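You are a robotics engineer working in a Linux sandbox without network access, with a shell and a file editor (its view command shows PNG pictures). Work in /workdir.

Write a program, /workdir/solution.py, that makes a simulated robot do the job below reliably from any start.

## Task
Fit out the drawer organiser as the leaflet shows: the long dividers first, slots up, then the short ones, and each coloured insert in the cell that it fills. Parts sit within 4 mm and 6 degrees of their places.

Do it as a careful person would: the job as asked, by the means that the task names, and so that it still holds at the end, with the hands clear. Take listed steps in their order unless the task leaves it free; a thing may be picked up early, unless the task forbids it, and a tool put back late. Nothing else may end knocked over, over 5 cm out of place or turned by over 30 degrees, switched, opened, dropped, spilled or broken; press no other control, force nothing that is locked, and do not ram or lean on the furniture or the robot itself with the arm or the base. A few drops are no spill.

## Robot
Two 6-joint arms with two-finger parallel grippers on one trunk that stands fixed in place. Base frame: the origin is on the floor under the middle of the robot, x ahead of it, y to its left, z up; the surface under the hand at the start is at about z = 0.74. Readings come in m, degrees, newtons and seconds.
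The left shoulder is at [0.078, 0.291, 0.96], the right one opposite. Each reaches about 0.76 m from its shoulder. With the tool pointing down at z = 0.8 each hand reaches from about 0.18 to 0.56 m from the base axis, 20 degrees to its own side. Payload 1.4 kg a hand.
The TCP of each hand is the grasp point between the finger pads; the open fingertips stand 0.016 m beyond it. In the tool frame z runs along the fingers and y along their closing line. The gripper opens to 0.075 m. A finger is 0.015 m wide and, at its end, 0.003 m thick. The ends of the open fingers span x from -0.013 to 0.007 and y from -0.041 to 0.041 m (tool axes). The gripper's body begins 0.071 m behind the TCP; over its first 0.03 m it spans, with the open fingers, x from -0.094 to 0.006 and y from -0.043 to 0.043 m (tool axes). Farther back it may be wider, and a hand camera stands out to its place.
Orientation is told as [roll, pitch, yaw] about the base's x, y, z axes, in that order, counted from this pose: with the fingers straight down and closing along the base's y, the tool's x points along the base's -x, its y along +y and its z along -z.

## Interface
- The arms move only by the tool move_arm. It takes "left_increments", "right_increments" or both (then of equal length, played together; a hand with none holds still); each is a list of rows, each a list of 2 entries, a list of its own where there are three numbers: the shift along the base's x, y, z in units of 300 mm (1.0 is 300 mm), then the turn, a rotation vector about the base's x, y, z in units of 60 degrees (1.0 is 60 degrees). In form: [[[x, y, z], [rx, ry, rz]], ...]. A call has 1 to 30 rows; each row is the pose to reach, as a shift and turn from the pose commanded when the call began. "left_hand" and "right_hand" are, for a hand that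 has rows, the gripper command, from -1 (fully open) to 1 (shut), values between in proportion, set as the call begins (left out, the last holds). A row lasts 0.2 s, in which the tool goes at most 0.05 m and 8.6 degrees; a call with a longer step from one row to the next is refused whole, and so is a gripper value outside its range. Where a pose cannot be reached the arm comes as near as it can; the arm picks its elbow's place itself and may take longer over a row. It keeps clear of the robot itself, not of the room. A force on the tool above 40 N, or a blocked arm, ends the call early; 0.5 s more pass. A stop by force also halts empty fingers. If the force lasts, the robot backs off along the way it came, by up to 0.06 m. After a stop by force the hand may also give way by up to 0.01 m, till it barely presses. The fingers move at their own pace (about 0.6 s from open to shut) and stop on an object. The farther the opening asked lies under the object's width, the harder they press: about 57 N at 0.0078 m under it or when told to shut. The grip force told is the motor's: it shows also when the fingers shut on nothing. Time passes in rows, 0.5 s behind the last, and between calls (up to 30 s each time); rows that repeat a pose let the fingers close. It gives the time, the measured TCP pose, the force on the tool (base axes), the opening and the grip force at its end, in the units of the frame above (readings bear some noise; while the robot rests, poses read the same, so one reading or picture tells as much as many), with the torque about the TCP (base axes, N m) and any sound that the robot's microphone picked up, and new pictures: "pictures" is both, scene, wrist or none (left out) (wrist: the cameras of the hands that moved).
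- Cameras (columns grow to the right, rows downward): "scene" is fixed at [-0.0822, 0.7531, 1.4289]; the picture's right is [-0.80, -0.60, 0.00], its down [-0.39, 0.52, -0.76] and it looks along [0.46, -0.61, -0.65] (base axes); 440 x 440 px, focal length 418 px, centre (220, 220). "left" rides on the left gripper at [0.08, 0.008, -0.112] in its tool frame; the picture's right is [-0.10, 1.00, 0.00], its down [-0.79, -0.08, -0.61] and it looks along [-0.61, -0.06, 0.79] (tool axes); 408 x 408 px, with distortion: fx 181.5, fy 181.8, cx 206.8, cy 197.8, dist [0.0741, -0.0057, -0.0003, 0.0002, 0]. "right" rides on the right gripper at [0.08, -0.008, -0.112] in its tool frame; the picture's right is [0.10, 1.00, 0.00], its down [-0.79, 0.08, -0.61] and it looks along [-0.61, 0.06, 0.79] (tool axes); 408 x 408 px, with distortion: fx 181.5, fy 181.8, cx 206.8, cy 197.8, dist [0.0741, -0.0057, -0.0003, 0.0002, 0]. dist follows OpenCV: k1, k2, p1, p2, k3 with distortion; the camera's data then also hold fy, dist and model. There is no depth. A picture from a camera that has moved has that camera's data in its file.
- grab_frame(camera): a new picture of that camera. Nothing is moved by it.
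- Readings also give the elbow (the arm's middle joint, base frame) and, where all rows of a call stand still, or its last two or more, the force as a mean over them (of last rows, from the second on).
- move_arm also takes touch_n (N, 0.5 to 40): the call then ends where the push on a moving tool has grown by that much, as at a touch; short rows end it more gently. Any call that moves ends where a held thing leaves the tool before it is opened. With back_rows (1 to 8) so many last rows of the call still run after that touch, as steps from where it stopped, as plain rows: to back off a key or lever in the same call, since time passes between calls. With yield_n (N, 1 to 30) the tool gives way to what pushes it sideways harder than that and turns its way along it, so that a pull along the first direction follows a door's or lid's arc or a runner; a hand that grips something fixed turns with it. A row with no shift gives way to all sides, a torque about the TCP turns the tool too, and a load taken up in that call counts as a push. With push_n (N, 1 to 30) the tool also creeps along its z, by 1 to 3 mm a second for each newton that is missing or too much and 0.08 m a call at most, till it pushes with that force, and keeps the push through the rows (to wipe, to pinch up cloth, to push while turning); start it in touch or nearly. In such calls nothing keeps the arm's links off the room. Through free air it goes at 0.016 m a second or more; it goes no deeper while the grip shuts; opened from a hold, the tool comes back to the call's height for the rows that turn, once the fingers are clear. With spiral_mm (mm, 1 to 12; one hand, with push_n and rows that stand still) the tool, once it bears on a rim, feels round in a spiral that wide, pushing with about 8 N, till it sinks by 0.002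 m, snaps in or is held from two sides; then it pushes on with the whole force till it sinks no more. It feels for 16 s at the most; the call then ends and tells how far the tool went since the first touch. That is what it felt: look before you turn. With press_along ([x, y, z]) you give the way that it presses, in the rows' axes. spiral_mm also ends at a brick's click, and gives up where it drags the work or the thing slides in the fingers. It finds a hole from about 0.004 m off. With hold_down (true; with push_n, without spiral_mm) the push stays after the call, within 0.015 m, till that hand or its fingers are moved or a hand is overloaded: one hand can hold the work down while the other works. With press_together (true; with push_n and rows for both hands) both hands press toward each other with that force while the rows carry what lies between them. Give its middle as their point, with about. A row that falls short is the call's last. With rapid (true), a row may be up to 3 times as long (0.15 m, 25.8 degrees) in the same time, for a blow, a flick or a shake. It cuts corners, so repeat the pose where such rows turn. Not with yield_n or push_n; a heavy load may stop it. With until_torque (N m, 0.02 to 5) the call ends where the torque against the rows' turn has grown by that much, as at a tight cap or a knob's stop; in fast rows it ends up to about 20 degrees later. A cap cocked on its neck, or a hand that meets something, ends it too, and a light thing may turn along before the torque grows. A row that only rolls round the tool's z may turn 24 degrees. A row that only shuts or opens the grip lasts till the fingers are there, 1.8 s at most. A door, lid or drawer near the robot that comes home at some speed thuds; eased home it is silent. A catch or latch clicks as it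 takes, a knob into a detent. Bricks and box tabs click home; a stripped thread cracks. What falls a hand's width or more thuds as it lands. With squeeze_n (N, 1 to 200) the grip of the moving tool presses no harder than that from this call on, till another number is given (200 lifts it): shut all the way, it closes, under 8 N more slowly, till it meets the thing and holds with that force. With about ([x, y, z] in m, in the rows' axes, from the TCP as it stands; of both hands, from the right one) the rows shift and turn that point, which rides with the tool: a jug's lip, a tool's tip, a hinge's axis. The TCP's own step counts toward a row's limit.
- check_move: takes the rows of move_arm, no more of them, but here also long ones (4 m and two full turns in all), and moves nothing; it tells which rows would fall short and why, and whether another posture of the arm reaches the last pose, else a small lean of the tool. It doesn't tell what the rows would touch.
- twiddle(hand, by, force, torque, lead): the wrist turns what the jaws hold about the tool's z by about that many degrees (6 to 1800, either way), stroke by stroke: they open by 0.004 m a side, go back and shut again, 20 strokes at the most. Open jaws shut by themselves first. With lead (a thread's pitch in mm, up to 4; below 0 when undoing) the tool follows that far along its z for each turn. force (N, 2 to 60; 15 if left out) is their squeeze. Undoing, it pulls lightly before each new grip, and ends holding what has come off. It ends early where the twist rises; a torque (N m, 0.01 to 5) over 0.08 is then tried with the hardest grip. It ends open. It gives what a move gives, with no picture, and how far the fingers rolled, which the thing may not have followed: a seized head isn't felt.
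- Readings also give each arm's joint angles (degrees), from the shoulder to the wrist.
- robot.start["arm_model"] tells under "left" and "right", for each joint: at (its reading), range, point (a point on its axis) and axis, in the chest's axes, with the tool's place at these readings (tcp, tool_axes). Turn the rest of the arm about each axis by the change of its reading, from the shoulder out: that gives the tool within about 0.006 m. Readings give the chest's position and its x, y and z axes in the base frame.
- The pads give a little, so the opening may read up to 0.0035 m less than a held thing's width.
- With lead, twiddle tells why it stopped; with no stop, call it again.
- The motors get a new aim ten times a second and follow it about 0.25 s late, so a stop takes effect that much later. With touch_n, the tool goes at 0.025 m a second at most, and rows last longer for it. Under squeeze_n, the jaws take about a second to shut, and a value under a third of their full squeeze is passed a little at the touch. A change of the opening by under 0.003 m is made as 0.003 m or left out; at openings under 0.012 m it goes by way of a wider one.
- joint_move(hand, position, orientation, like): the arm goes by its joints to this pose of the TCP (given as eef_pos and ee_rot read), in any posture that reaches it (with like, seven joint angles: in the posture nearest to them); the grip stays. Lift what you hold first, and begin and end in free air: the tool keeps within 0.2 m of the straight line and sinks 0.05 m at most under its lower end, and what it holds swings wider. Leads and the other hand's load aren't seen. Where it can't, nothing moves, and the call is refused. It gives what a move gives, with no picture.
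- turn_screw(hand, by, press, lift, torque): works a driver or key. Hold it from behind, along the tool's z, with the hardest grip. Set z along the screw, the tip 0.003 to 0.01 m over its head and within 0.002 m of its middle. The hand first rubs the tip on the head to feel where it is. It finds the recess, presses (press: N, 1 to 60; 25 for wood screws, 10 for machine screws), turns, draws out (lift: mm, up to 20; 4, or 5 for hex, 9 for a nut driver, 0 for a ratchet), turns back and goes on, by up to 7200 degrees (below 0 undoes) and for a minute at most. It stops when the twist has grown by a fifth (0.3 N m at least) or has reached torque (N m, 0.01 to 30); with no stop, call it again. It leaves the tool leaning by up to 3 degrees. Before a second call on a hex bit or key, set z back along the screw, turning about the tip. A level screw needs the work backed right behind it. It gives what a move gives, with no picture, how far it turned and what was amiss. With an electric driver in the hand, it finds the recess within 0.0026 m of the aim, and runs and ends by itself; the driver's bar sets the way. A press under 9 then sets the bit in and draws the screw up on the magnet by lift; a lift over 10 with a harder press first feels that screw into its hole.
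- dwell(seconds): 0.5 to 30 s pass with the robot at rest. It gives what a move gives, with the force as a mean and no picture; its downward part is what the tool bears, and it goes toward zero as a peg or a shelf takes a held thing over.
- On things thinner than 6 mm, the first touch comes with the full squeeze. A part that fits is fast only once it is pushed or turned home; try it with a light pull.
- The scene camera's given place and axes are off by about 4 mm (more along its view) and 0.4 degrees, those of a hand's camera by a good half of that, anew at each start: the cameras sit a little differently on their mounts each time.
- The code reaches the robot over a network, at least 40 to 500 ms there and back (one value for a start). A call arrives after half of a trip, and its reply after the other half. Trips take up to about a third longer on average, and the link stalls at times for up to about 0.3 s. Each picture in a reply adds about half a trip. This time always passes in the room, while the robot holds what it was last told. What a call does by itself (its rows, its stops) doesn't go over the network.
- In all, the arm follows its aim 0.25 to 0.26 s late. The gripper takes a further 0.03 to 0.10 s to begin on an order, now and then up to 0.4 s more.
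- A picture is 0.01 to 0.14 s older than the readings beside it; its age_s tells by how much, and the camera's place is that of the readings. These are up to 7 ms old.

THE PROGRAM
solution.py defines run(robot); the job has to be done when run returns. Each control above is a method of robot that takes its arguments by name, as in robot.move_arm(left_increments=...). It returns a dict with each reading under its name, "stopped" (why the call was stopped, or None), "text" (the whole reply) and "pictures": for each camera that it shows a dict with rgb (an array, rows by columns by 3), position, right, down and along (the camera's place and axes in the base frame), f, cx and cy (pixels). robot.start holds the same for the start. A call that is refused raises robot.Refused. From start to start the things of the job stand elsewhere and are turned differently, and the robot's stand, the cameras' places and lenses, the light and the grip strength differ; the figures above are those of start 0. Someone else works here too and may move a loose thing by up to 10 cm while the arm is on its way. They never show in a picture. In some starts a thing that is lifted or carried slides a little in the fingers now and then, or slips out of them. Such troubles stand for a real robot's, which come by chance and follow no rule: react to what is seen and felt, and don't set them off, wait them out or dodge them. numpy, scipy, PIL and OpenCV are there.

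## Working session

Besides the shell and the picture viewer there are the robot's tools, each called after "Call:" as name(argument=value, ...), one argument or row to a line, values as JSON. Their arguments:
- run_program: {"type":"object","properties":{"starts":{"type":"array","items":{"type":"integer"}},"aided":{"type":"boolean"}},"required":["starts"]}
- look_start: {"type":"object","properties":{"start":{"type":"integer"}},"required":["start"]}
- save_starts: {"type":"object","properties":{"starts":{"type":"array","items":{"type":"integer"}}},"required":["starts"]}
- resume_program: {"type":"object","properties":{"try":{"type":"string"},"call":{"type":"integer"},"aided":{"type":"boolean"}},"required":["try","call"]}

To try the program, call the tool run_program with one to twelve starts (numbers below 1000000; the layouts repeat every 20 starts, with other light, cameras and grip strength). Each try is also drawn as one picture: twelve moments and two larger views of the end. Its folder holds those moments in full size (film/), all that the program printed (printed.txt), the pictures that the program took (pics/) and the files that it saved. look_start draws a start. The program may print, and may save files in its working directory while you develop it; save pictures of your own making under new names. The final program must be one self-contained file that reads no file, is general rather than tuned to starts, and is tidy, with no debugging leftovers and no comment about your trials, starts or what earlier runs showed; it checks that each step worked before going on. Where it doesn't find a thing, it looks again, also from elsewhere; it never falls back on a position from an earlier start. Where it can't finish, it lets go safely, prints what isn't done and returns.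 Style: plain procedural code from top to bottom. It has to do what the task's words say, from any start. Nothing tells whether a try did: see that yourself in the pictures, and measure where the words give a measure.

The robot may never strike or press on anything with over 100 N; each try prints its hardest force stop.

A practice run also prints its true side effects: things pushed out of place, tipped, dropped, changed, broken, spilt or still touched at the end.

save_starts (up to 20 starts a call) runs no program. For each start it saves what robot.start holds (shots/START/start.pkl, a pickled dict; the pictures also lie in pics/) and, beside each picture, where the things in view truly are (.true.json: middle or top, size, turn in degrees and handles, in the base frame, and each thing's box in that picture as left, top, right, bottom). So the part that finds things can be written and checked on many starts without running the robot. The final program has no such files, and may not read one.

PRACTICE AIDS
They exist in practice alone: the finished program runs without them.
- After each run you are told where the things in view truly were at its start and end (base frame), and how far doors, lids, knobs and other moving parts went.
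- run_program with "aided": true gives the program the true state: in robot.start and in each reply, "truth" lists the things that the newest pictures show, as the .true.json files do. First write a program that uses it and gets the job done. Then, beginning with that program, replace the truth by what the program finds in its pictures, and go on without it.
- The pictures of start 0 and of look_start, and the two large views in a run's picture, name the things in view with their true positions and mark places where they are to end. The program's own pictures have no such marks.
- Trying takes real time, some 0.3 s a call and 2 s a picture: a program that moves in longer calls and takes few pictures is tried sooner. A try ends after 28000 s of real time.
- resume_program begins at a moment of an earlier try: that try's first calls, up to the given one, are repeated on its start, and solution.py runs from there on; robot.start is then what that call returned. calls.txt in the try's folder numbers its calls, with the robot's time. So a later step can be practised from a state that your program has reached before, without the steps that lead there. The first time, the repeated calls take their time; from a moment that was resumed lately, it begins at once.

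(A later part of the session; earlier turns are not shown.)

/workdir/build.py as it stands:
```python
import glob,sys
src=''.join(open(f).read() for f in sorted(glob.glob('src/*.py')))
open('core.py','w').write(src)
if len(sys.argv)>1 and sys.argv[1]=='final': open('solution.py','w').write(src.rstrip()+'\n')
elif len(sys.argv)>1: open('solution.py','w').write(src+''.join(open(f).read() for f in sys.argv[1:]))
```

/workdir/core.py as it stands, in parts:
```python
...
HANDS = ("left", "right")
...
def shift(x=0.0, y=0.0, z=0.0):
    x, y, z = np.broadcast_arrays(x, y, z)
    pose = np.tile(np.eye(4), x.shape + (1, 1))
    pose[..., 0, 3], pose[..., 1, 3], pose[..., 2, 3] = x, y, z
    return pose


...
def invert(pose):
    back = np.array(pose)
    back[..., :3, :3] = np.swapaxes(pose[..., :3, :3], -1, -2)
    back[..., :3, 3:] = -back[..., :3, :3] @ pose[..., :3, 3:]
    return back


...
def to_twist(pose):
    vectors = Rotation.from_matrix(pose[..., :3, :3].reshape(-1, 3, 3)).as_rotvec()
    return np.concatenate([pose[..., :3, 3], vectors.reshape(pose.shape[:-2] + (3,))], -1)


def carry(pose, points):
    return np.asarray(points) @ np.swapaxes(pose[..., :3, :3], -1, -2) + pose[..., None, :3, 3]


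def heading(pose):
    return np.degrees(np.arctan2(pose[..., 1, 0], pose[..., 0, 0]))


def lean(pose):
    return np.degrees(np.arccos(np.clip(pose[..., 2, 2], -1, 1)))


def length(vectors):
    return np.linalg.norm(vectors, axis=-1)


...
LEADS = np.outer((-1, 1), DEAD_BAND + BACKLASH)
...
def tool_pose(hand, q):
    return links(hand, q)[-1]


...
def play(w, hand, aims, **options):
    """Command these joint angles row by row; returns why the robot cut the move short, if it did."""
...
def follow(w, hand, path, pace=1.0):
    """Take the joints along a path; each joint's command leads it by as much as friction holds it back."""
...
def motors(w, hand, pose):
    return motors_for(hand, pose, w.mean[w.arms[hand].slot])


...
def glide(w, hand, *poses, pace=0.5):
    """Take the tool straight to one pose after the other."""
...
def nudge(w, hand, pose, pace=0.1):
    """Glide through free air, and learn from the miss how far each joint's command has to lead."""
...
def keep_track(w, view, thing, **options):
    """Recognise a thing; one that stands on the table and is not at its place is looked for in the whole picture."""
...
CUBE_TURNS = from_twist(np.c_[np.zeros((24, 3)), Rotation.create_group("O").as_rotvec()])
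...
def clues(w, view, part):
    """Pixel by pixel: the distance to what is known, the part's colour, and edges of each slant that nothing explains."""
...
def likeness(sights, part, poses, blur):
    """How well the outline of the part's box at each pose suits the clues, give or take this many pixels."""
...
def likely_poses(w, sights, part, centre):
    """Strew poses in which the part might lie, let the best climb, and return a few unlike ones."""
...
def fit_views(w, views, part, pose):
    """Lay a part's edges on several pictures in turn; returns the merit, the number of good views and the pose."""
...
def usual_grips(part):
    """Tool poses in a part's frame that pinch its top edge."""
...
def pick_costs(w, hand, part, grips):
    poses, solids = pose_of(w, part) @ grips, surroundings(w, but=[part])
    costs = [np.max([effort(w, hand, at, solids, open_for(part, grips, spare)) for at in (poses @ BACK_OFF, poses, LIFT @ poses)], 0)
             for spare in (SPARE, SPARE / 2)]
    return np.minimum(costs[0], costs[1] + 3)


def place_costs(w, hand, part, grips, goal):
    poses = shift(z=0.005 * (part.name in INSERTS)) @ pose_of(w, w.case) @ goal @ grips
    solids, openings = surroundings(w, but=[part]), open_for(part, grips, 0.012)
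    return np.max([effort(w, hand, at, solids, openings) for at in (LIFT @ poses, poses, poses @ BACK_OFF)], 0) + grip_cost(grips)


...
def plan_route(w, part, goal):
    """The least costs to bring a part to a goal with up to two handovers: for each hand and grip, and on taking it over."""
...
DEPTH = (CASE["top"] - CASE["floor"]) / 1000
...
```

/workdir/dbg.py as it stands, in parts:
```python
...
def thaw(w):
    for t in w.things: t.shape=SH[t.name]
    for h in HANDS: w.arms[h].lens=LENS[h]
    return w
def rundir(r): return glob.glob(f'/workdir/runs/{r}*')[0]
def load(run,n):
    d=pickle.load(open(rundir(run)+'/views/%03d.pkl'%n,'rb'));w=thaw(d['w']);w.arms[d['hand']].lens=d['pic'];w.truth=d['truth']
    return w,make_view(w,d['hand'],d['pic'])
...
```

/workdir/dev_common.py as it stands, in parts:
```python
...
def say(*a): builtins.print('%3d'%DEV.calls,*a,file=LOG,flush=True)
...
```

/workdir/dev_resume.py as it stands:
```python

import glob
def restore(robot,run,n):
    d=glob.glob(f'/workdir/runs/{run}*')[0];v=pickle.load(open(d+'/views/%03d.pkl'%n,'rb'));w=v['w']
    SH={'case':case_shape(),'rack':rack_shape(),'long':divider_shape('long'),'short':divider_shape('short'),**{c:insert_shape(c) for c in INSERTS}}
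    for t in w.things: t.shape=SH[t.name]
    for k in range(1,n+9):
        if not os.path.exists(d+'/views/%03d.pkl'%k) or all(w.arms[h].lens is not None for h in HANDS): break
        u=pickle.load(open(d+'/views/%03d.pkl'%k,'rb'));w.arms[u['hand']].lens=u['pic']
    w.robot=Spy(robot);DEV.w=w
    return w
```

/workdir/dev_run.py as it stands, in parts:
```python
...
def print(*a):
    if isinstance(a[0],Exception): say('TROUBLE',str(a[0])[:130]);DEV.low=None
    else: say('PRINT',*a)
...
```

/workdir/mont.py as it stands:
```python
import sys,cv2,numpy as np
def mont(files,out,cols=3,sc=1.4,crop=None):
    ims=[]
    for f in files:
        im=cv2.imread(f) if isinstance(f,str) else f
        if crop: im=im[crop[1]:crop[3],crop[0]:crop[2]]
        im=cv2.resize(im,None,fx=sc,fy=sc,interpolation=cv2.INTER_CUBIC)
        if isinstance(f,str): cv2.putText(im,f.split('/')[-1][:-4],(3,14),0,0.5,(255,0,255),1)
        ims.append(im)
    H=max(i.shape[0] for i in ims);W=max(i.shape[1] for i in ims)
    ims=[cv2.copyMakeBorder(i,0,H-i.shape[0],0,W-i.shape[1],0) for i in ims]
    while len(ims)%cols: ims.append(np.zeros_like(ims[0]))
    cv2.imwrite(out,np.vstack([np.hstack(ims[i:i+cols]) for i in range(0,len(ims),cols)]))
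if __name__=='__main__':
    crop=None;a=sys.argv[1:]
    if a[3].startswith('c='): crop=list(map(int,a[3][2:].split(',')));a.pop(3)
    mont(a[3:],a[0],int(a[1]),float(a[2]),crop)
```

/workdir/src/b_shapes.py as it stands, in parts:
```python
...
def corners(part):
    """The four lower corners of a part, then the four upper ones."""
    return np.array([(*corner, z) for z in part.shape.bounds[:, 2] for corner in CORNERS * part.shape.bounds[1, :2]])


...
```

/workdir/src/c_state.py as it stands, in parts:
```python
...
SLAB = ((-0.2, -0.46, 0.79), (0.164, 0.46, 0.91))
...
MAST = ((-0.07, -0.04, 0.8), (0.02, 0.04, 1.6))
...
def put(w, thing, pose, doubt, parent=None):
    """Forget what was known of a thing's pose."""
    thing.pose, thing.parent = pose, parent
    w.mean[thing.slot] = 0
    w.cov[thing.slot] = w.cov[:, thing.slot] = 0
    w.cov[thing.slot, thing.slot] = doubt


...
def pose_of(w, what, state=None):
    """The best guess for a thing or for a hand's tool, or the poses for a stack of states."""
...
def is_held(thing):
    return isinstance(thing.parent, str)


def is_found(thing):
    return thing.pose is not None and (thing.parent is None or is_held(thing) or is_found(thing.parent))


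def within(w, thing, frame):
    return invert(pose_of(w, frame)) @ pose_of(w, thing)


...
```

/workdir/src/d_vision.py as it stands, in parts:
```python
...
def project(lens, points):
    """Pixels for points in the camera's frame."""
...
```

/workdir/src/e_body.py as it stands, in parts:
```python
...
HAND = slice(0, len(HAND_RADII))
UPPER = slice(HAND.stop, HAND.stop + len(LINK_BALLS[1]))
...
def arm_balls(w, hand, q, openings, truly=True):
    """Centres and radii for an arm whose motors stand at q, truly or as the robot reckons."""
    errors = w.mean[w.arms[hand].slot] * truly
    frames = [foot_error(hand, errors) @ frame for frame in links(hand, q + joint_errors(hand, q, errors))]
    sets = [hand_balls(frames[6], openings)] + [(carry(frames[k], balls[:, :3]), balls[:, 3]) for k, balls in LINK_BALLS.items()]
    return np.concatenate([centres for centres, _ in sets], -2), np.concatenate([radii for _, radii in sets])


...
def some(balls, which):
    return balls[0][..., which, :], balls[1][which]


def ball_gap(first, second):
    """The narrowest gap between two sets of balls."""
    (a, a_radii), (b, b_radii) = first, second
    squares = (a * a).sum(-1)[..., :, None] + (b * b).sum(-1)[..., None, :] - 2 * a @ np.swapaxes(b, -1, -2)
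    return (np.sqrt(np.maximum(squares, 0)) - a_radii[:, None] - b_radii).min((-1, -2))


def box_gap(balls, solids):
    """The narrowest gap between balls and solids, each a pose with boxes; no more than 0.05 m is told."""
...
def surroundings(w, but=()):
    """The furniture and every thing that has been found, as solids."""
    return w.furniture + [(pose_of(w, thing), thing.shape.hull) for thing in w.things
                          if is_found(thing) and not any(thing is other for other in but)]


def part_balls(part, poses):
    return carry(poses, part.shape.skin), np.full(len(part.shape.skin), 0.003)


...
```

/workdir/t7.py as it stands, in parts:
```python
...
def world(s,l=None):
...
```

```bash
cd /workdir && grep -n "blue" runs/019_start0/log.txt | head -24 | cut -c1-130; sed -n '/TAKE right blue/,+22p' runs/019_start0/log.txt | head -40 | cut -c1-130
```

```text
10:  9     locate blue False
18: 11     learn blue q0.85 n120 s12 [1.1 -0.7 3.7 | 15.70 0.08 -6.00]
19: 11     locate blue True
26: 14     learn blue q0.76 n80 s1 [-0.1 -0.1 -0.4 | 0.20 -0.06 0.06]
27: 14     votes blue 4.1 84
38: 16     learn blue q0.78 n67 s1 [0.0 0.3 0.2 | 0.17 0.02 -0.02]
39: 16     votes blue 4.0 84
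75: 25     learn blue q0.81 n87 s0 [0.0 -0.0 0.1 | 0.09 -0.02 -0.02]
76: 25     votes blue 5.7 84
85: 27     learn blue q0.72 n83 s0 [-0.0 -0.2 0.0 | 0.13 -0.02 0.03]
86: 27     votes blue 9.7 84
92: 29     learn blue q0.61 n121 s5 [-2.7 0.1 0.9 | -0.13 0.08 -0.36]
93: 29     votes blue 46.0 83
602:275 TROUBLE the blue part is not where it should be
607:283 HUNT blue [ 563.62 -209.66  777.46]
644:325 TROUBLE the blue part cannot be found
649:333 HUNT blue [ 563.62 -209.66  777.46]
684:372 TROUBLE the blue part cannot be found
689:380 HUNT blue [ 563.62 -209.66  777.46]
729:422 TROUBLE the blue part cannot be found
734:430 HUNT blue [ 563.62 -209.66  777.46]
769:469 TROUBLE the blue part cannot be found
774:477 HUNT blue [ 563.62 -209.66  777.46]
809:518 TROUBLE the blue part cannot be found
```

```bash
cd /workdir && python3 - <<'E'
import json,glob,numpy as np
for s in range(20):
    T={}
    for f in glob.glob(f'shots/{s}/pics/*true.json'):
        for t in json.load(open(f))['things']: T[t['name']]=t
    c=T['bamboo case'];a=np.radians(c['yaw']);hx=abs(np.cos(a))*.165+abs(np.sin(a))*.12
    l=T.get('leaflet')
    ins=[T[k]['centre'][:2] for k in T if 'insert' in k]
    print(s,c['centre'][:2],c['yaw'],'far %.3f'%(c['centre'][0]+hx),l and (l['centre'],l['size'],l['yaw'],l['tilt'],l['foot_top_z'],'dx %.3f dy %.3f'%(l['centre'][0]-c['centre'][0]-hx,l['centre'][1]-c['centre'][1])))
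E
```

```text
0 [0.383, 0.053] -89.0 far 0.506 ([0.722, 0.057, 0.873], [0.42, 0.193, 0.265], -90.0, 0, [0.74, 1.005], 'dx 0.216 dy 0.004')
1 [0.466, -0.138] -94.0 far 0.597 None
2 [0.572, -0.169] 0.0 far 0.737 None
3 [0.414, -0.024] -92.0 far 0.540 None
4 [0.402, 0.073] -5.0 far 0.577 None
5 [0.428, -0.035] 85.0 far 0.562 None
6 [0.52, 0.041] -174.0 far 0.697 None
7 [0.461, -0.054] -172.0 far 0.641 None
8 [0.524, -0.088] -94.0 far 0.655 None
9 [0.395, 0.009] 11.0 far 0.580 None
10 [0.556, -0.174] -4.0 far 0.729 None
11 [0.404, -0.096] -178.0 far 0.573 None
12 [0.504, -0.035] -93.0 far 0.632 None
13 [0.478, -0.021] -87.0 far 0.606 ([0.725, -0.036, 0.873], [0.42, 0.193, 0.265], -89.0, 0, [0.74, 1.005], 'dx 0.119 dy -0.015')
14 [0.534, 0.069] -92.0 far 0.660 None
15 [0.507, -0.033] -82.0 far 0.649 None
16 [0.451, -0.124] -88.0 far 0.577 None
17 [0.574, 0.077] -91.0 far 0.697 None
18 [0.426, 0.031] -90.0 far 0.546 ([0.687, -0.011, 0.873], [0.42, 0.193, 0.265], -82.0, 0, [0.74, 1.005], 'dx 0.141 dy -0.042')
19 [0.498, -0.037] 81.0 far 0.642 None
```

View /workdir/start0/pics/000_scene.png

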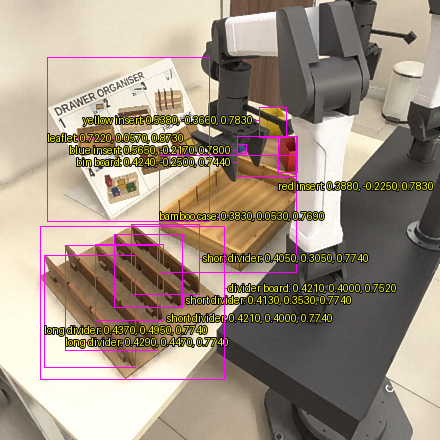

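```bash
cd /workdir && cat > t14.py <<'E'
from dbg import *
import re
def last_snap(run,call):
    return [int(l.split()[2]) for l in open(rundir(run)+'/log.txt') if re.match(r' *\d+ snap',l) and int(l.split()[0])<=call][-1]
if __name__=='__main__':
  w,v=load('019_start0',last_snap('019_start0',275));p=w.kinds['blue'][0];G=usual_grips(p)
  print(pose_of(w,p)[:3,3],lean(pose_of(w,p)),w.furniture[3][0][:3,3])
  for x in (0,.03,.06,.09,.3):
    f=w.furniture[3];w.furniture[3]=(shift(x)@f[0],f[1]);print(x,np.sort(pick_costs(w,'right',p,G))[:4]);w.furniture[3]=f
E
python3 t14.py; grep -h "^.... leaflet" runs/019_start*/log.txt runs/016_start[24]/log.txt | sed 's/.*leaflet \[{.name.: .leaflet., //' | cut -c1-95; sed -n '/TAKE right green/,$p' runs/019_start5/log.txt | grep -v "learn \(case\|rack\)" | head -24 | cut -c1-250
```

```text
[ 0.564 -0.21   0.777] 16.281115469856946 [0.525 0.061 0.74 ]
0 [0.001 0.002 0.021 0.68 ]
0.03 [0.    0.001 0.002 0.102]
0.06 [0.    0.    0.001 0.002]
0.09 [0.    0.    0.001 0.002]
0.3 [0.    0.    0.001 0.002]
'centre': [0.722, 0.057, 0.873], 'size': [0.42, 0.193, 0.265], 'yaw': -90.0, 'tilt': 0, 'foot_t
528 TAKE right green 45,6,32/-90:-48
532 snap 199 right t=990 cam [ 26.1 -21.6  85.1]
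532     learn green q0.75 n137 s0 [0.9 -0.4 0.5 | 0.96 -0.49 0.17]
534 MOVED green insert [0.29, -0.399, 0.782] 13.0 [0.303, -0.427, 0.783] 3.0
537 snap 200 right t=1000 cam [ 27.7 -25.2  82.8]
537     NOT SEEN green
537     learn green q0.60 n113 s1 [2.2 1.7 4.9 | 0.05 -1.11 3.19]
537     locate green True
538 MOVED green insert [0.304, -0.428, 0.783] 3.0 [0.305, -0.447, 0.783] -5.0
539 MOVED green insert [0.305, -0.447, 0.783] -5.0 [0.304, -0.455, 0.783] 0.0
539   TEXT None right hand out of reach, approached as far as the arm can: row 11 (row 11: the arm would meet the robot's body; short by 0.005 m and 4.0 degrees)
539 TROUBLE the right arm was stopped: out of reach
544   TEXT None right hand out of reach, approached as far as the arm can: row 1 (row 1: the arm would meet the robot's body; short by 0.004 m and 0.0 degrees)
544 TROUBLE the right arm was stopped: out of reach
549   TEXT None right hand out of reach, approached as far as the arm can: row 1 (row 1: the arm would meet the robot's body; short by 0.004 m and 0.0 degrees)
549 TROUBLE the right arm was stopped: out of reach
554   TEXT None right hand out of reach, approached as far as the arm can: row 1 (row 1: the arm would meet the robot's body; short by 0.004 m and 0.0 degrees)
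554 TROUBLE the right arm was stopped: out of reach
559   TEXT None right hand out of reach, approached as far as the arm can: row 3 (row 3: the arm would meet the robot's body; short by 0.005 m and 0.0 degrees)
559 TROUBLE the right arm was stopped: out of reach
564   TEXT None right hand out of reach, approached as far as the arm can: row 1 (row 1: the arm would meet the robot's body; short by 0.004 m and 0.0 degrees)
564 TROUBLE the right arm was stopped: out of reach
569   TEXT None right hand out of reach, approached as far as the arm can: row 1 (row 1: the arm would meet the robot's body; short by 0.004 m and 0.0 degrees)
569 TROUBLE the right arm was stopped: out of reach
```

```bash
cd /workdir && cat > t15.py <<'E'
from t14 import *
w,v=load('019_start0',last_snap('019_start0',275));p=w.kinds['blue'][0];G=usual_grips(p)
for g in [s for s in w.seats if s.kind=='blue'][0].goals:
    for h in HANDS:
        pc=place_costs(w,h,p,G,g);print(h,(pose_of(w,w.case)@g)[:3,3],np.sort(pc)[:3],np.sort(pc+pick_costs(w,h,p,G))[:3])
    r=plan_route(w,p,g);print([np.sort(r.costs[h])[:2] for h in HANDS],np.isfinite(w.tables['blue'].pairs).sum())
w=thaw(pickle.load(open('runs/019_start5/world.pkl','rb')));h='right';q=w.arms[h].q;print(q,w.mean[w.arms[h].slot][:6],tool_pose(h,q)[:3,3],pose_of(w,h)[:3,3])
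for truly in (True,False):
    c,r=arm_balls(w,h,q,w.arms[h].opening,truly)
    for name,box in (('slab',SLAB),('mast',MAST)):
        g=box_gap((c[:,None],r[:,None]),[(np.eye(4),np.array([box]))]);g[UPPER.start]=1;print(truly,name,g.argmin(),g.min(),c[g.argmin()])
    print(ball_gap(some((c,r),HAND),some((c,r),UPPER)))
E
python3 t15.py; python3 dbg.py 019_start5 2 199 200; tail -3 runs/019_start5/calls.txt
```

```text
left [0.295 0.12  0.78 ] [0.576 0.58  0.604] [inf inf inf]
right [0.295 0.12  0.78 ] [0.729 0.73  0.756] [inf inf inf]
[array([0.576, 0.58 ]), array([0.729, 0.73 ])] 0
left [0.295 0.12  0.78 ] [0.576 0.58  0.604] [inf inf inf]
right [0.295 0.12  0.78 ] [0.729 0.73  0.756] [inf inf inf]
[array([0.576, 0.58 ]), array([0.729, 0.73 ])] 0
[-21.13  -15.495 174.619 -32.087 103.113  19.264] [-0.408  0.09  -0.57   4.398  0.398 -1.037] [ 0.293 -0.415  0.83 ] [ 0.285 -0.41   0.813]
True slab 33 -0.015140444209684804 [ 0.176 -0.308  0.825]
True mast 0 0.05 [ 0.305 -0.408  0.814]
0.03370613087945277
False slab 33 -0.007451078933325809 [ 0.184 -0.314  0.832]
False mast 0 0.05 [ 0.313 -0.414  0.832]
0.035926867487071586
647 1140.1 s move_arm
648 1141.5 s move_arm
649 1143.0 s move_arm
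```

View /workdir/v/a.png

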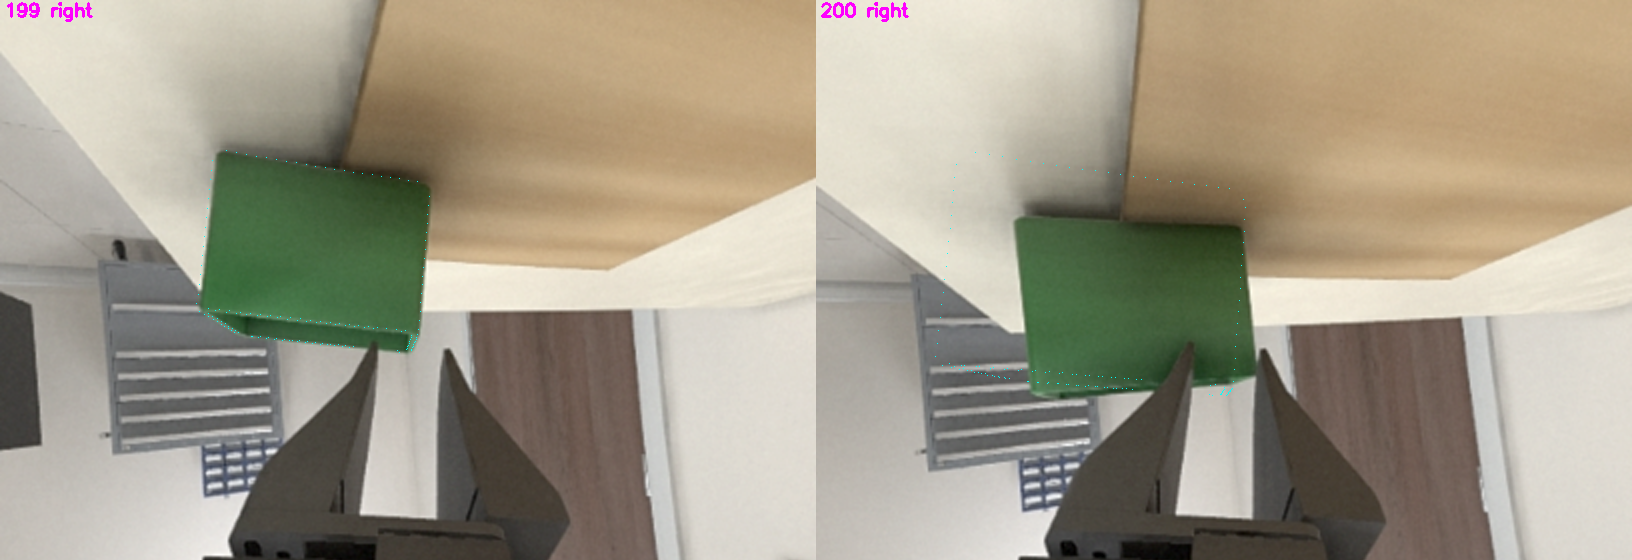

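```bash
cd /workdir && sed -n '607,625p' runs/019_start0/log.txt | grep -E "snap|HUNT" ; cat > t16.py <<'E'
from t14 import *
def sights_of(run,ns,name):
    S=[]
    for n in ns:
        w,v=load(run,n);p=[t for t in w.things if t.name==name and (t.last is not None)][0]
        cands=[t for t in w.things if t.name==name and t.last is not None];p=min(cands,key=lambda t:0 if not is_found(t) else abs(pose_of(w,t)[2,3]-.77))
        put(w,p,None,0)
        for t in (w.case,w.rack): keep_track(w,v,t)
        S.append(clues(w,v,p))
    return w,p,S
def show(w,p,S,poses,sc=1):
    ims=[]
    for c in S:
        put(w,p,poses[0],0);im=cv2.resize(np.ascontiguousarray(c.view.lens['rgb'][...,::-1]),None,fx=sc,fy=sc)
        for P,col in list(zip(poses,[(255,0,255),(0,255,255),(0,255,0),(255,255,0)]))[::-1]:
            px=(project(c.view.lens,carry(invert(c.view.camera)@P,corners(p)))*sc).astype(int)
            for a,b in [(0,1),(1,2),(2,3),(3,0),(4,5),(5,6),(6,7),(7,4),(0,4),(1,5),(2,6),(3,7)]: cv2.line(im,px[a].tolist(),px[b].tolist(),col,1)
        ims.append(im[:int(290*sc)]);put(w,p,None,0)
    ims+=[cv2.resize((np.dstack([c.lines.max(0),c.lines.max(0),(c.colour+1)/2*(c.depth>0)])*255).astype(np.uint8),None,fx=sc,fy=sc)[:int(290*sc)] for c in S]
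    mont(ims,'v/a.png',len(S),1)
if __name__=='__main__':
    run,name=sys.argv[1:3];t0=time.time();w,p,S=sights_of(run,map(int,sys.argv[3:]),name);t1=time.time()
    L=likely_poses(w,S,p,p.last[:3,3]);t2=time.time();print('times',t1-t0,t2-t1,w.truth.get(name+' insert',w.truth.get(name+' divider')))
    half=p.shape.bounds[1];alike=CUBE_TURNS[np.abs(np.abs(CUBE_TURNS[:, :3, :3]) @ half - half).max(1) < 0.006]
    for P in L:
        print(P[:3,3],'lean',lean(P),likeness(S,p,P[None],2))
        for way in alike:
            m,g,Q=fit_views(w,[c.view for c in S],p,P@way);print('    %.0f %d'%(m,g),Q[:3,3],'%.0f %.0f'%(heading(Q),lean(Q)),'%.1f'%(1e3*box_gap(part_balls(p,Q),surroundings(w))))
    print(time.time()-t2);show(w,p,S,L)
E
python3 t16.py 019_start0 blue $(sed -n '607,625p' runs/019_start0/log.txt | grep snap | head -4 | awk '{print $3}') | cut -c1-200 | head -24
```

```text
283 HUNT blue [ 563.62 -209.66  777.46]
285 snap 110 right t=432 cam [ 44.4 -24.9  97.1]
287 snap 111 right t=436 cam [ 54.8 -26.7 100.7]
289 snap 112 right t=439 cam [ 59.1 -33.8  98. ]
291 snap 113 left t=443 cam [ 39.1 -13.6  96.9]
293 snap 114 right t=454 cam [ 43.2 -28.5  91.7]
295 snap 115 right t=458 cam [ 50.7 -18.5  99.6]
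297 snap 116 right t=461 cam [ 52.1 -18.9 102. ]
299 snap 117 left t=464 cam [42.6 -4.2 92.1]
301 snap 118 right t=475 cam [ 43.9 -18.5 102.5]
303 snap 119 right t=480 cam [ 45.2 -29.9  91.7]
times 3.290151834487915 4.228775262832642 [{'name': 'blue insert', 'centre': [0.565, -0.217, 0.78], 'size': [0.062, 0.048, 0.068], 'yaw': 82.0, 'tilt': 16, 'foot_top_z': [0.74, 0.82]}]
[ 0.565 -0.212  0.779] lean 15.631616312534593 [3.401]
    131 4 [ 0.566 -0.212  0.779] 82 164 -16.7
    132 4 [ 0.566 -0.212  0.779] -98 164 -16.7
    196 4 [ 0.565 -0.211  0.778] -98 16 -16.8
    196 4 [ 0.565 -0.211  0.778] 82 16 -16.8
    80 2 [ 0.567 -0.215  0.781] -176 94 -17.1
    -6 1 [ 0.578 -0.208  0.768] -6 90 -25.9
    79 2 [ 0.567 -0.215  0.781] 4 94 -17.1
    29 0 [ 0.563 -0.208  0.773] 169 91 -25.0
1.4398560523986816
```

View /workdir/v/a.png

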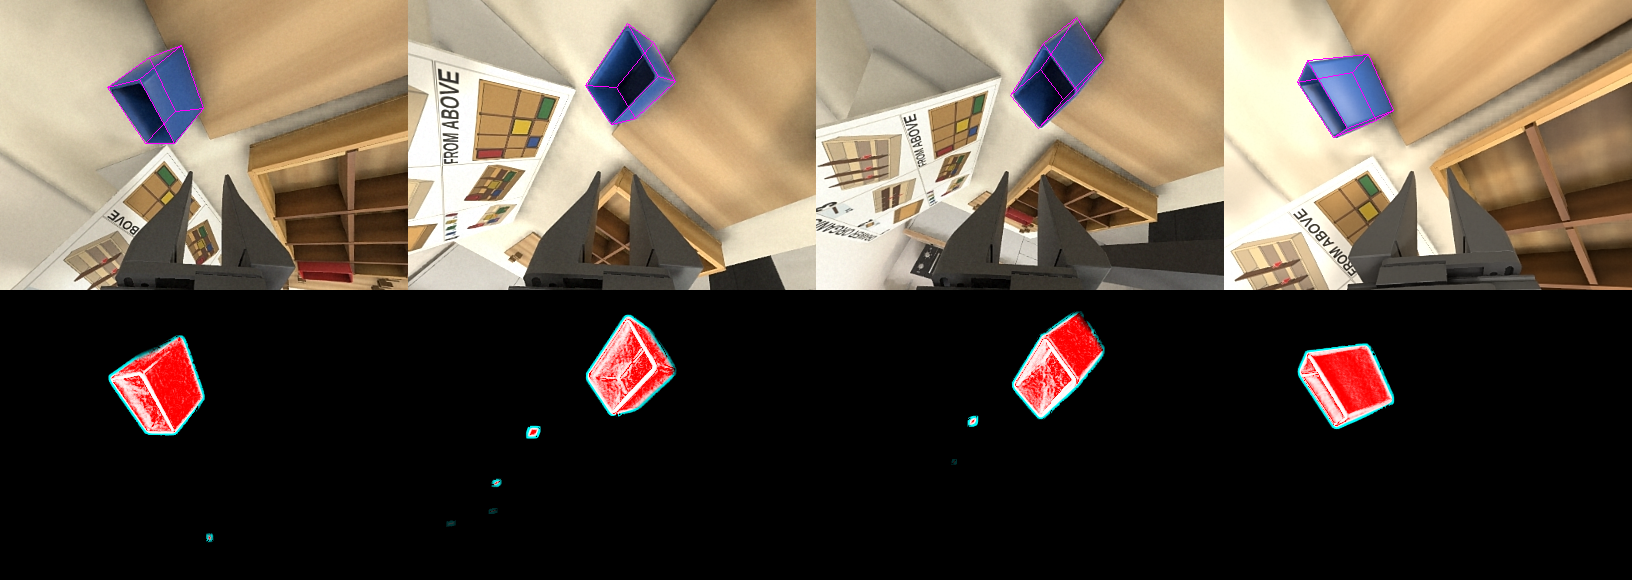

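```bash
cd /workdir && f() { awk -v a=$2 -v b=$3 '$1>=a && $1<=b' runs/$1/log.txt | grep -E "LOWER|feet|TROUBLE|NOT|TEXT" | sed 's/ lead.*//; s/  */ /g' | awk '/feet seen/{last=$0;next} /feet move/{ if(last!=""){print last;last=""}; if ($6<50 || $10<50) print; next} {print}' | cut -c1-100; }; f 019_start3 196 240; echo; f 019_start6 150 215 | head -50
```

```text
198 feet seen l -2.0 -0.3 77.7 | -1.9 -1.0 77.0
202 feet seen l -0.3 -2.7 63.3 | -0.3 -1.6 63.9
206 feet seen l 1.2 -1.0 54.7 | 1.2 -0.8 54.5
207 feet move 1.1 0.4 45.6 | 1.1 1.3 48.3 F [-3.6, -0.4, 6.9]
209 feet seen l 0.6 0.8 45.2 | 0.6 -0.3 49.9
214 feet seen l 0.4 -1.1 64.1 | 0.4 -1.0 64.3
218 feet seen l 0.6 -2.7 53.7 | 0.6 -2.9 53.3
221 feet seen l 0.8 -3.3 75.2 | 0.8 -3.5 73.6
225 feet seen l -0.6 0.8 63.8 | -0.6 0.4 63.3
229 feet seen l 1.9 -0.9 54.8 | 2.0 -4.1 55.3
234 feet seen l -0.3 0.4 64.4 | -0.3 0.7 63.6
238 feet seen l 1.6 -0.9 54.1 | 1.6 -0.7 54.2
239 feet move 1.4 -0.1 45.8 | 1.4 0.2 47.1 F [-4.8, -2.2, 6.9]

163 LOWER long0 right 29,0,7/180:-23 [ 0. 19.]
166 feet seen l -1.4 0.6 77.3 | -1.4 -2.3 77.4
170 feet seen l 2.3 -0.2 56.2 | 2.3 0.1 59.0
174 feet seen l -0.4 -1.9 53.5 | -0.4 -0.0 52.3
179 feet seen l 0.8 0.9 65.0 | 0.8 0.4 66.0
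183 feet seen l -0.2 -1.1 54.0 | -0.2 -0.8 52.9
184 feet move -2.5 -0.3 49.3 | -2.5 -0.0 47.7 F [-0.8, 1.3, 5.8]
186 feet seen l -1.9 -1.1 49.6 | -1.9 -0.6 47.9
189 feet seen l -1.0 -0.2 71.6 | -1.0 0.4 73.0
193 feet seen l -1.0 -0.2 66.3 | -1.0 0.2 65.9
195 feet move 1.9 0.9 49.5 | 1.9 0.7 51.4 F [-8.4, -8.6, -0.2]
197 feet seen l 1.4 2.2 49.9 | 1.4 1.2 51.7
202 feet seen l -1.3 -1.8 67.3 | -1.4 -1.3 67.2
206 feet seen l -1.6 0.8 57.3 | -1.6 0.4 54.9
207 feet move -6.8 -1.2 50.7 | -6.9 -1.6 42.8 F [-0.5, 0.8, 4.7]
209 feet seen l -6.6 -2.7 50.9 | -6.7 -2.6 42.9
212 feet seen l -4.2 -1.2 76.6 | -4.2 -1.2 72.8
```

```bash
cd /workdir && g() { awk -v a=$2 -v b=$3 '$1>=a && $1<=b' runs/$1/log.txt | grep -E "LOWER|feet|TROUBLE|NOT|TEXT" | sed 's/  */ /g' | cut -c1-130; }; g 019_start3 195 218; echo; g 019_start6 176 209; grep -h "^.... left \[\|^.... right \[" runs/019_start[36]/log.txt | cut -c1-60; python3 - <<'E'
from t14 import *
for run,c in (('019_start3',206),('019_start6',183),('019_start7',160)):
    w,v=load(run,last_snap(run,c));p=[t for t in w.things if is_held(t)][0];a=w.arms[p.parent];print(run,p.parent,a.q.round(0),a.leads.round(2).tolist())
E
```

```text
198 feet seen l -2.0 -0.3 77.7 | -1.9 -1.0 77.0
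199 feet move -2.5 -0.9 69.5 | -2.5 -0.2 68.7 F [2.3, 3.5, 0.3] lead [-0.3 0.5 0.3 -0.8 -0.4 -0.2]
200 feet move -1.2 -2.0 64.2 | -1.3 -1.5 63.9 F [-0.3, 0.7, 1.4] lead [-0.2 0.8 0.2 -1. -0.4 -0. ]
202 feet seen r -0.9 -2.7 63.4 | -0.9 -1.9 63.3
202 feet seen l -0.3 -2.7 63.3 | -0.3 -1.6 63.9
203 feet move -1.8 2.5 59.4 | -1.8 3.6 59.0 F [-1.7, -2.8, 0.8] lead [ 0.2 0.8 -0.6 -0.8 0. 0.5]
204 feet move 0.5 -0.1 54.2 | 0.6 -1.0 53.9 F [0.0, 0.9, 2.1] lead [-0.1 0.7 0.4 -0.9 0.8 -0.3]
206 feet seen r 0.7 -0.7 54.1 | 0.7 -1.5 53.9
206 feet seen l 1.2 -1.0 54.7 | 1.2 -0.8 54.5
207 feet move 1.1 0.4 45.6 | 1.1 1.3 48.3 F [-3.6, -0.4, 6.9] lead [-0.5 1.7 0.6 -1.7 0. -0.2]
209 feet seen r 0.6 0.4 43.7 | 0.6 0.3 48.2
209 feet seen l 0.6 0.8 45.2 | 0.6 -0.3 49.9
210 feet move -2.0 -2.1 74.4 | -2.0 -2.5 76.8 F [-2.9, -2.3, 0.3] lead [-0. -1. -1. 0.6 0.1 0. ]
211 feet move -1.4 0.1 68.6 | -1.4 0.4 68.8 F [-2.6, -1.7, 0.9] lead [-0.4 0.5 -0.8 -0.5 -0.7 -0. ]
212 feet move -0.5 -0.2 64.3 | -0.5 -0.2 63.9 F [0.0, 1.1, 2.3] lead [-0.3 0.6 0.5 -1.1 -0.7 0. ]
214 feet seen r -0.0 -1.2 62.7 | -0.0 -0.6 63.0
214 feet seen l 0.4 -1.1 64.1 | 0.4 -1.0 64.3
215 feet move -0.4 0.4 59.8 | -0.4 0.3 59.5 F [-0.5, 0.6, 2.4] lead [-0.2 0.7 0.5 -1. -0.4 0.5]
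216 feet move -0.9 -2.2 54.0 | -0.9 -2.4 53.0 F [0.8, 0.2, 2.7] lead [-0. 0.8 0.2 -1. 0.9 -0.2]
218 feet seen r 0.0 -2.9 52.3 | 0.1 -3.3 52.7
218 feet seen l 0.6 -2.7 53.7 | 0.6 -2.9 53.3

176 feet move 0.3 2.4 66.1 | 0.3 2.1 69.0 F [3.2, 5.1, 0.8] lead [-0. -1.7 0.8 -0.3 -0. 0.8]
177 feet move 1.3 0.4 65.4 | 1.3 0.3 66.4 F [0.6, 0.2, 0.3] lead [ 0.5 -1.3 1. -0.9 0.6 0.7]
179 feet seen r 0.8 0.9 65.1 | 0.8 0.4 65.9
179 feet seen l 0.8 0.9 65.0 | 0.8 0.4 66.0
180 feet move 0.3 -1.1 59.9 | 0.4 -1.5 59.8 F [0.5, 0.2, 2.3] lead [ 0.5 -0.1 1. -0.6 -0.1 0.5]
181 feet move 0.1 -0.8 54.0 | 0.1 -0.5 53.2 F [0.7, 2.4, 1.8] lead [-0.1 0. 0.6 -0.1 -0. 0. ]
183 feet seen r -0.2 -1.1 54.0 | -0.2 -0.7 52.9
183 feet seen l -0.2 -1.1 54.0 | -0.2 -0.8 52.9
184 feet move -2.5 -0.3 49.3 | -2.5 -0.0 47.7 F [-0.8, 1.3, 5.8] lead [ 0. 0.4 2. -1.8 0. 0.2]
186 feet seen r -2.0 -1.1 49.5 | -2.0 -0.6 48.0
186 feet seen l -1.9 -1.1 49.6 | -1.9 -0.6 47.9
187 feet move -1.4 1.1 71.8 | -1.4 1.0 73.1 F [-2.5, -1.9, -0.4] lead [ 0.1 -2.3 0.1 0.5 -0.1 0.2]
189 feet seen l -1.0 -0.2 71.6 | -1.0 0.4 73.0
190 feet move -1.0 1.7 67.1 | -0.9 0.1 68.2 F [3.9, 4.0, 0.6] lead [ 0.1 -1.9 0.7 -0.1 0.1 0.5]
191 feet move -0.4 -1.2 66.7 | -0.4 -0.1 66.3 F [1.2, -0.2, 0.7] lead [ 0.5 -1.5 1. -0.5 0.8 0.2]
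193 feet seen r -0.9 -0.2 66.3 | -0.9 0.1 65.9
193 feet seen l -1.0 -0.2 66.3 | -1.0 0.2 65.9
194 feet move 0.2 -1.5 59.9 | 0.2 -0.3 58.8 F [0.7, -0.1, 1.8] lead [ 0.4 0.1 0.6 -0.1 0.6 0.7]
195 feet move 1.9 0.9 49.5 | 1.9 0.7 51.4 F [-8.4, -8.6, -0.2] lead [-0.1 -0. 0.1 0.1 0.1 0.6]
197 feet seen r 1.4 2.2 49.9 | 1.4 1.1 51.6
197 feet seen l 1.4 2.2 49.9 | 1.4 1.2 51.7
198 feet move 2.6 5.3 70.4 | 2.6 2.8 74.9 F [-3.8, -3.8, -0.6] lead [ 0.1 -2. -0.6 1. 0.1 0.5]
199 feet move 1.1 0.1 67.4 | 1.1 1.5 69.4 F [5.1, 4.0, 1.2] lead [ 0.5 -0.3 0.5 -0.2 0.7 0.3]
200 feet move -0.3 -2.0 66.7 | -0.3 -1.3 66.8 F [-0.7, -1.1, 1.8] lead [ 0.4 -0.2 1.3 -0.9 0.7 0.6]
202 feet seen r -0.5 -1.6 66.6 | -0.5 -1.3 66.7
202 feet seen l -1.3 -1.8 67.3 | -1.4 -1.3 67.2
203 feet move -0.4 2.2 59.1 | -0.4 0.8 57.9 F [4.3, 4.4, -1.1] lead [-0.1 -1.6 0.5 -0.2 -0.3 0.4]
204 feet move -2.0 2.6 57.8 | -2.0 1.0 55.5 F [-0.8, 0.5, 2.2] lead [ 0.1 0.2 0.3 -0.1 -0.2 0.2]
206 feet seen r -1.5 0.8 57.3 | -1.5 0.4 54.9
206 feet seen l -1.6 0.8 57.3 | -1.6 0.4 54.9
207 feet move -6.8 -1.2 50.7 | -6.9 -1.6 42.8 F [-0.5, 0.8, 4.7] lead [ 0.1 0.3 1.1 -0. -0.2 0.3]
209 feet seen r -6.5 -2.7 50.9 | -6.6 -2.7 42.9
209 feet seen l -6.6 -2.7 50.9 | -6.7 -2.6 42.9
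019_start3 right [ 39.  20. 121.   8. 115.  35.] [[-0.25, -0.68, -0.53, -0.95, -0.4, -0.34], [0.4, 0.74, 0.4, 0.49, 0.82, 0.66]]
019_start6 right [ 41.  45.  76.  41. 105.  38.] [[-0.19, -1.49, -0.1, -0.39, -0.08, 0.03], [0.72, -0.03, 0.78, 0.66, 0.77, 0.76]]
019_start7 left [ 25.  60.  52.  36.  50. -44.] [[-0.11, -0.77, -0.45, -0.81, -0.72, -0.22], [0.35, 0.59, 0.0, 0.26, 0.58, 0.37]]
```

```bash
cd /workdir
cat > dev_x.py <<'E'

RUN,SNAP=open('/workdir/xargs').read().split()
def run(robot):
    w=restore(robot,RUN,int(SNAP));p=[t for t in w.things if is_held(t)][0];hand=p.parent;arm=w.arms[hand];feet=corners(p)[:4]
    goal=min([g for s in w.seats if s.kind==p.name for g in s.goals],key=lambda g:length(to_twist(invert(g)@within(w,p,w.case))[:2]))
    def tool(h,d=(0,0)): return shift(z=h+.03)@pose_of(w,w.case)@shift(d[0]/1e3,d[1]/1e3)@goal@invert(within(w,p,hand))
    def off(d): return ((carry(invert(shift(d[0]/1e3,d[1]/1e3)@goal)@within(w,p,w.case),feet)-feet)*1e3)[[0,2]]
    REC=[]
    def step(tag,f,g):
        q0,a0=arm.q.copy(),arm.aim.copy();f();REC.append((tag,q0,a0,arm.q.copy(),arm.aim.copy(),g,arm.slack.copy()))
    try:
      for k in range(20):
        d0,d1=w.random.normal(0,1,2),w.random.normal(0,1,2)
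        glide(w,hand,tool(.078),pace=.3)
        if k<8:
            for h,d in ((.021,d0),(.014,d0),(.009,d1),(.004,d1)): step('old',lambda:nudge(w,hand,tool(DEPTH+h,d)),motors(w,hand,tool(DEPTH+h,d)))
            a=off(d1);step('oldd',lambda:glide(w,hand,shift(z=-.012)@pose_of(w,hand),pace=.1),None)
        else:
            way=np.sign(motors(w,hand,tool(DEPTH-.01))-motors(w,hand,tool(DEPTH+.01)));D=-way*[.8,1,1,1.5,1.5,1.5]
            follow(w,hand,[motors(w,hand,tool(DEPTH+.03))+D],.3);lead=np.where(way>0,LEADS[1],LEADS[0])
            def go(g,gain):
                nonlocal lead
                aim=np.where(way*(g+lead-arm.aim)>0,g+lead,arm.aim)
                play(w,hand,np.linspace(arm.aim,aim,4)[[1,2,3,3]]);lead=lead+gain*(arm.aim-arm.q-arm.slack-lead)
            for f,d,gain in ((.6,d0,1),(.35,d0,.6),(.15,d1,.5),(0,d1,.5)):
                g=motors(w,hand,tool(DEPTH+.004+.026*f,d))+f*D;step('new',lambda:go(g,gain),g)
            a=off(d1);g=motors(w,hand,tool(DEPTH-.008,d1));step('newd',lambda:go(g,0),g)
        say('RES','old' if k<8 else 'new','%5.1f %5.1f %5.1f z%5.1f -> %5.1f %5.1f %5.1f z%5.1f'%(*a[0,:2],a[1,1],a[:,2].mean()-80,*off(d1)[0,:2],off(d1)[1,1],off(d1)[:,2].mean()-80))
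      r=w.robot.check_move(**{hand+'_increments':[[[0,0,0],[0,0,0]],[[-.8,0,0],[0,0,0]],[[-1,0,0],[0,0,0]],[[0,0,0],[0,0,0]]]});say('CHECK',r['text'],list(r))
    except Exception: say(traceback.format_exc(limit=-5))
    pickle.dump(REC,open('rec.pkl','wb'))
E
grep -E "^ *(198|166) snap" runs/019_start3/log.txt runs/019_start6/log.txt; echo "019_start3 $(awk '$1==198 && $2=="snap"{print $3}' runs/019_start3/log.txt)" > xargs; python3 build.py dev_common.py dev_run.py dev_resume.py dev_x.py
```

```text
runs/019_start3/log.txt:166 snap 69 left t=256 cam [29.7  1.9 87.2]
runs/019_start3/log.txt:198 snap 79 left t=310 cam [ 24.4   6.4 102.5]
runs/019_start6/log.txt:166 snap 59 left t=289 cam [49.4 29.5 92.2]
```

Call:
resume_program(
  try="019_start3",
  call=198,
  aided=true,
)

```text
start 3: the program ran to its end; ended at 531 s after 133 calls; force stops 0; side effects: do cross4 is still touched; picture: runs/020_start3/film.png
truly, at the start (base frame, m): bamboo case middle [0.414, -0.024, 0.769], turned -92.0 degrees; long divider middle [0.399, 0.408, 0.774], turned 7.0 degrees; long divider middle [0.405, 0.361, 0.774], turned -173.0 degrees; short divider middle [0.41, 0.313, 0.774], turned 7.0 degrees; short divider middle [0.416, 0.265, 0.774], turned 7.0 degrees; short divider middle [0.421, 0.218, 0.774], turned -173.0 degrees; red insert middle [0.407, -0.355, 0.783], turned -172.0 degrees; yellow insert middle [0.538, -0.363, 0.783], turned 46.0 degrees; green insert middle [0.288, -0.454, 0.778], turned -56.0 degrees; blue insert middle [0.512, -0.259, 0.783], turned -17.0 degrees; bin board middle [0.444, -0.374, 0.744], turned -80.0 degrees; divider board middle [0.41, 0.313, 0.752], turned -83.0 degrees
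truly, at the end (base frame, m): bamboo case middle [0.414, -0.024, 0.769], turned -92.0 degrees; long divider middle [0.358, -0.023, 0.773], turned -92.0 degrees; long divider middle [0.433, -0.025, 0.773], turned -92.0 degrees; short divider middle [0.417, 0.076, 0.773], turned -2.0 degrees; short divider middle [0.415, 0.005, 0.773], turned -2.0 degrees; short divider middle [0.412, -0.08, 0.845], turned -2.0 degrees; red insert middle [0.407, -0.355, 0.783], turned -172.0 degrees; yellow insert middle [0.538, -0.363, 0.783], turned 46.0 degrees; green insert middle [0.288, -0.454, 0.778], turned -56.0 degrees; blue insert middle [0.512, -0.259, 0.783], turned -17.0 degrees; leaflet middle [0.715, -0.03, 0.873], turned -86.0 degrees; bin board middle [0.444, -0.374, 0.744], turned -80.0 degrees; divider board middle [0.41, 0.312, 0.752], turned -83.0 degrees
```

```bash
cd /workdir && grep -E "RES|CHECK|Error|Trouble|File" -A0 runs/020_start3/log.txt | cut -c1-600
```

```text
  6 RES old  -2.2  -0.7  -0.1 z  2.9 ->  -2.1  -0.8  -0.0 z -9.2
 12 RES old  -0.0  -0.3  -0.5 z  3.6 ->   0.2  -1.3  -1.0 z -7.6
 18 RES old   0.9   0.9   1.4 z  3.9 ->   1.4   0.2   0.3 z -6.5
 24 RES old   0.1   0.5   0.1 z  3.5 ->   0.7   0.5  -0.1 z -6.3
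 30 RES old  -1.0  -0.4   0.2 z  3.5 ->  -0.0  -0.7  -0.5 z -7.0
 36 RES old   0.3  -0.2  -0.3 z  5.6 ->   1.5   0.1  -0.1 z -6.3
 42 RES old  -1.9   0.7   2.3 z  3.0 ->  -1.6   0.0   1.1 z -9.3
 48 RES old  -0.1   1.4   1.6 z  4.3 ->  -0.1   0.8   0.9 z -7.0
 55 RES new  -1.3   1.5   2.7 z  4.2 ->  -1.8   1.4   2.6 z -8.1
 62 RES new  -1.5   3.1   4.6 z  5.1 ->  -2.1   2.7   3.7 z -7.6
 69 RES new   0.6  -1.7  -2.1 z  4.3 ->   1.5  -0.1  -0.6 z -6.8
 76 RES new   0.5   0.6   1.0 z  3.8 ->   0.2   1.6   0.9 z -7.9
 83 RES new  -0.8   0.4   0.7 z  5.5 ->  -1.3   0.1   0.4 z -8.4
 90 RES new  -1.5   0.7   0.2 z  4.8 ->  -0.1   1.9   1.3 z -7.7
 97 RES new  -1.5   0.8   1.3 z  2.9 ->  -0.9   1.6   1.3 z -7.4
104 RES new  -1.8   3.3   4.6 z  5.0 ->  -1.3   3.5   4.4 z -8.3
111 RES new  -1.8  -0.7  -0.4 z  3.7 ->  -0.1   0.5   0.3 z -7.4
118 RES new   0.0   0.3   0.7 z  4.1 ->  -1.1   0.5   1.1 z -7.8
125 RES new  -0.4   0.7   0.3 z  3.3 ->  -0.1   1.5   1.2 z -7.7
132 RES new  -0.0   0.1   0.5 z  5.7 ->  -1.8   0.7   1.8 z -7.6
--
133 CHECK right hand would fall short: row 2, 3, 4 (row 2: the arm would meet the robot's body; short by 0.022 m and 0.0 degrees; another posture of the arm reaches the last pose) ['stopped', 'text', 'right hand would fall short', 'truth', 'pictures']
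```

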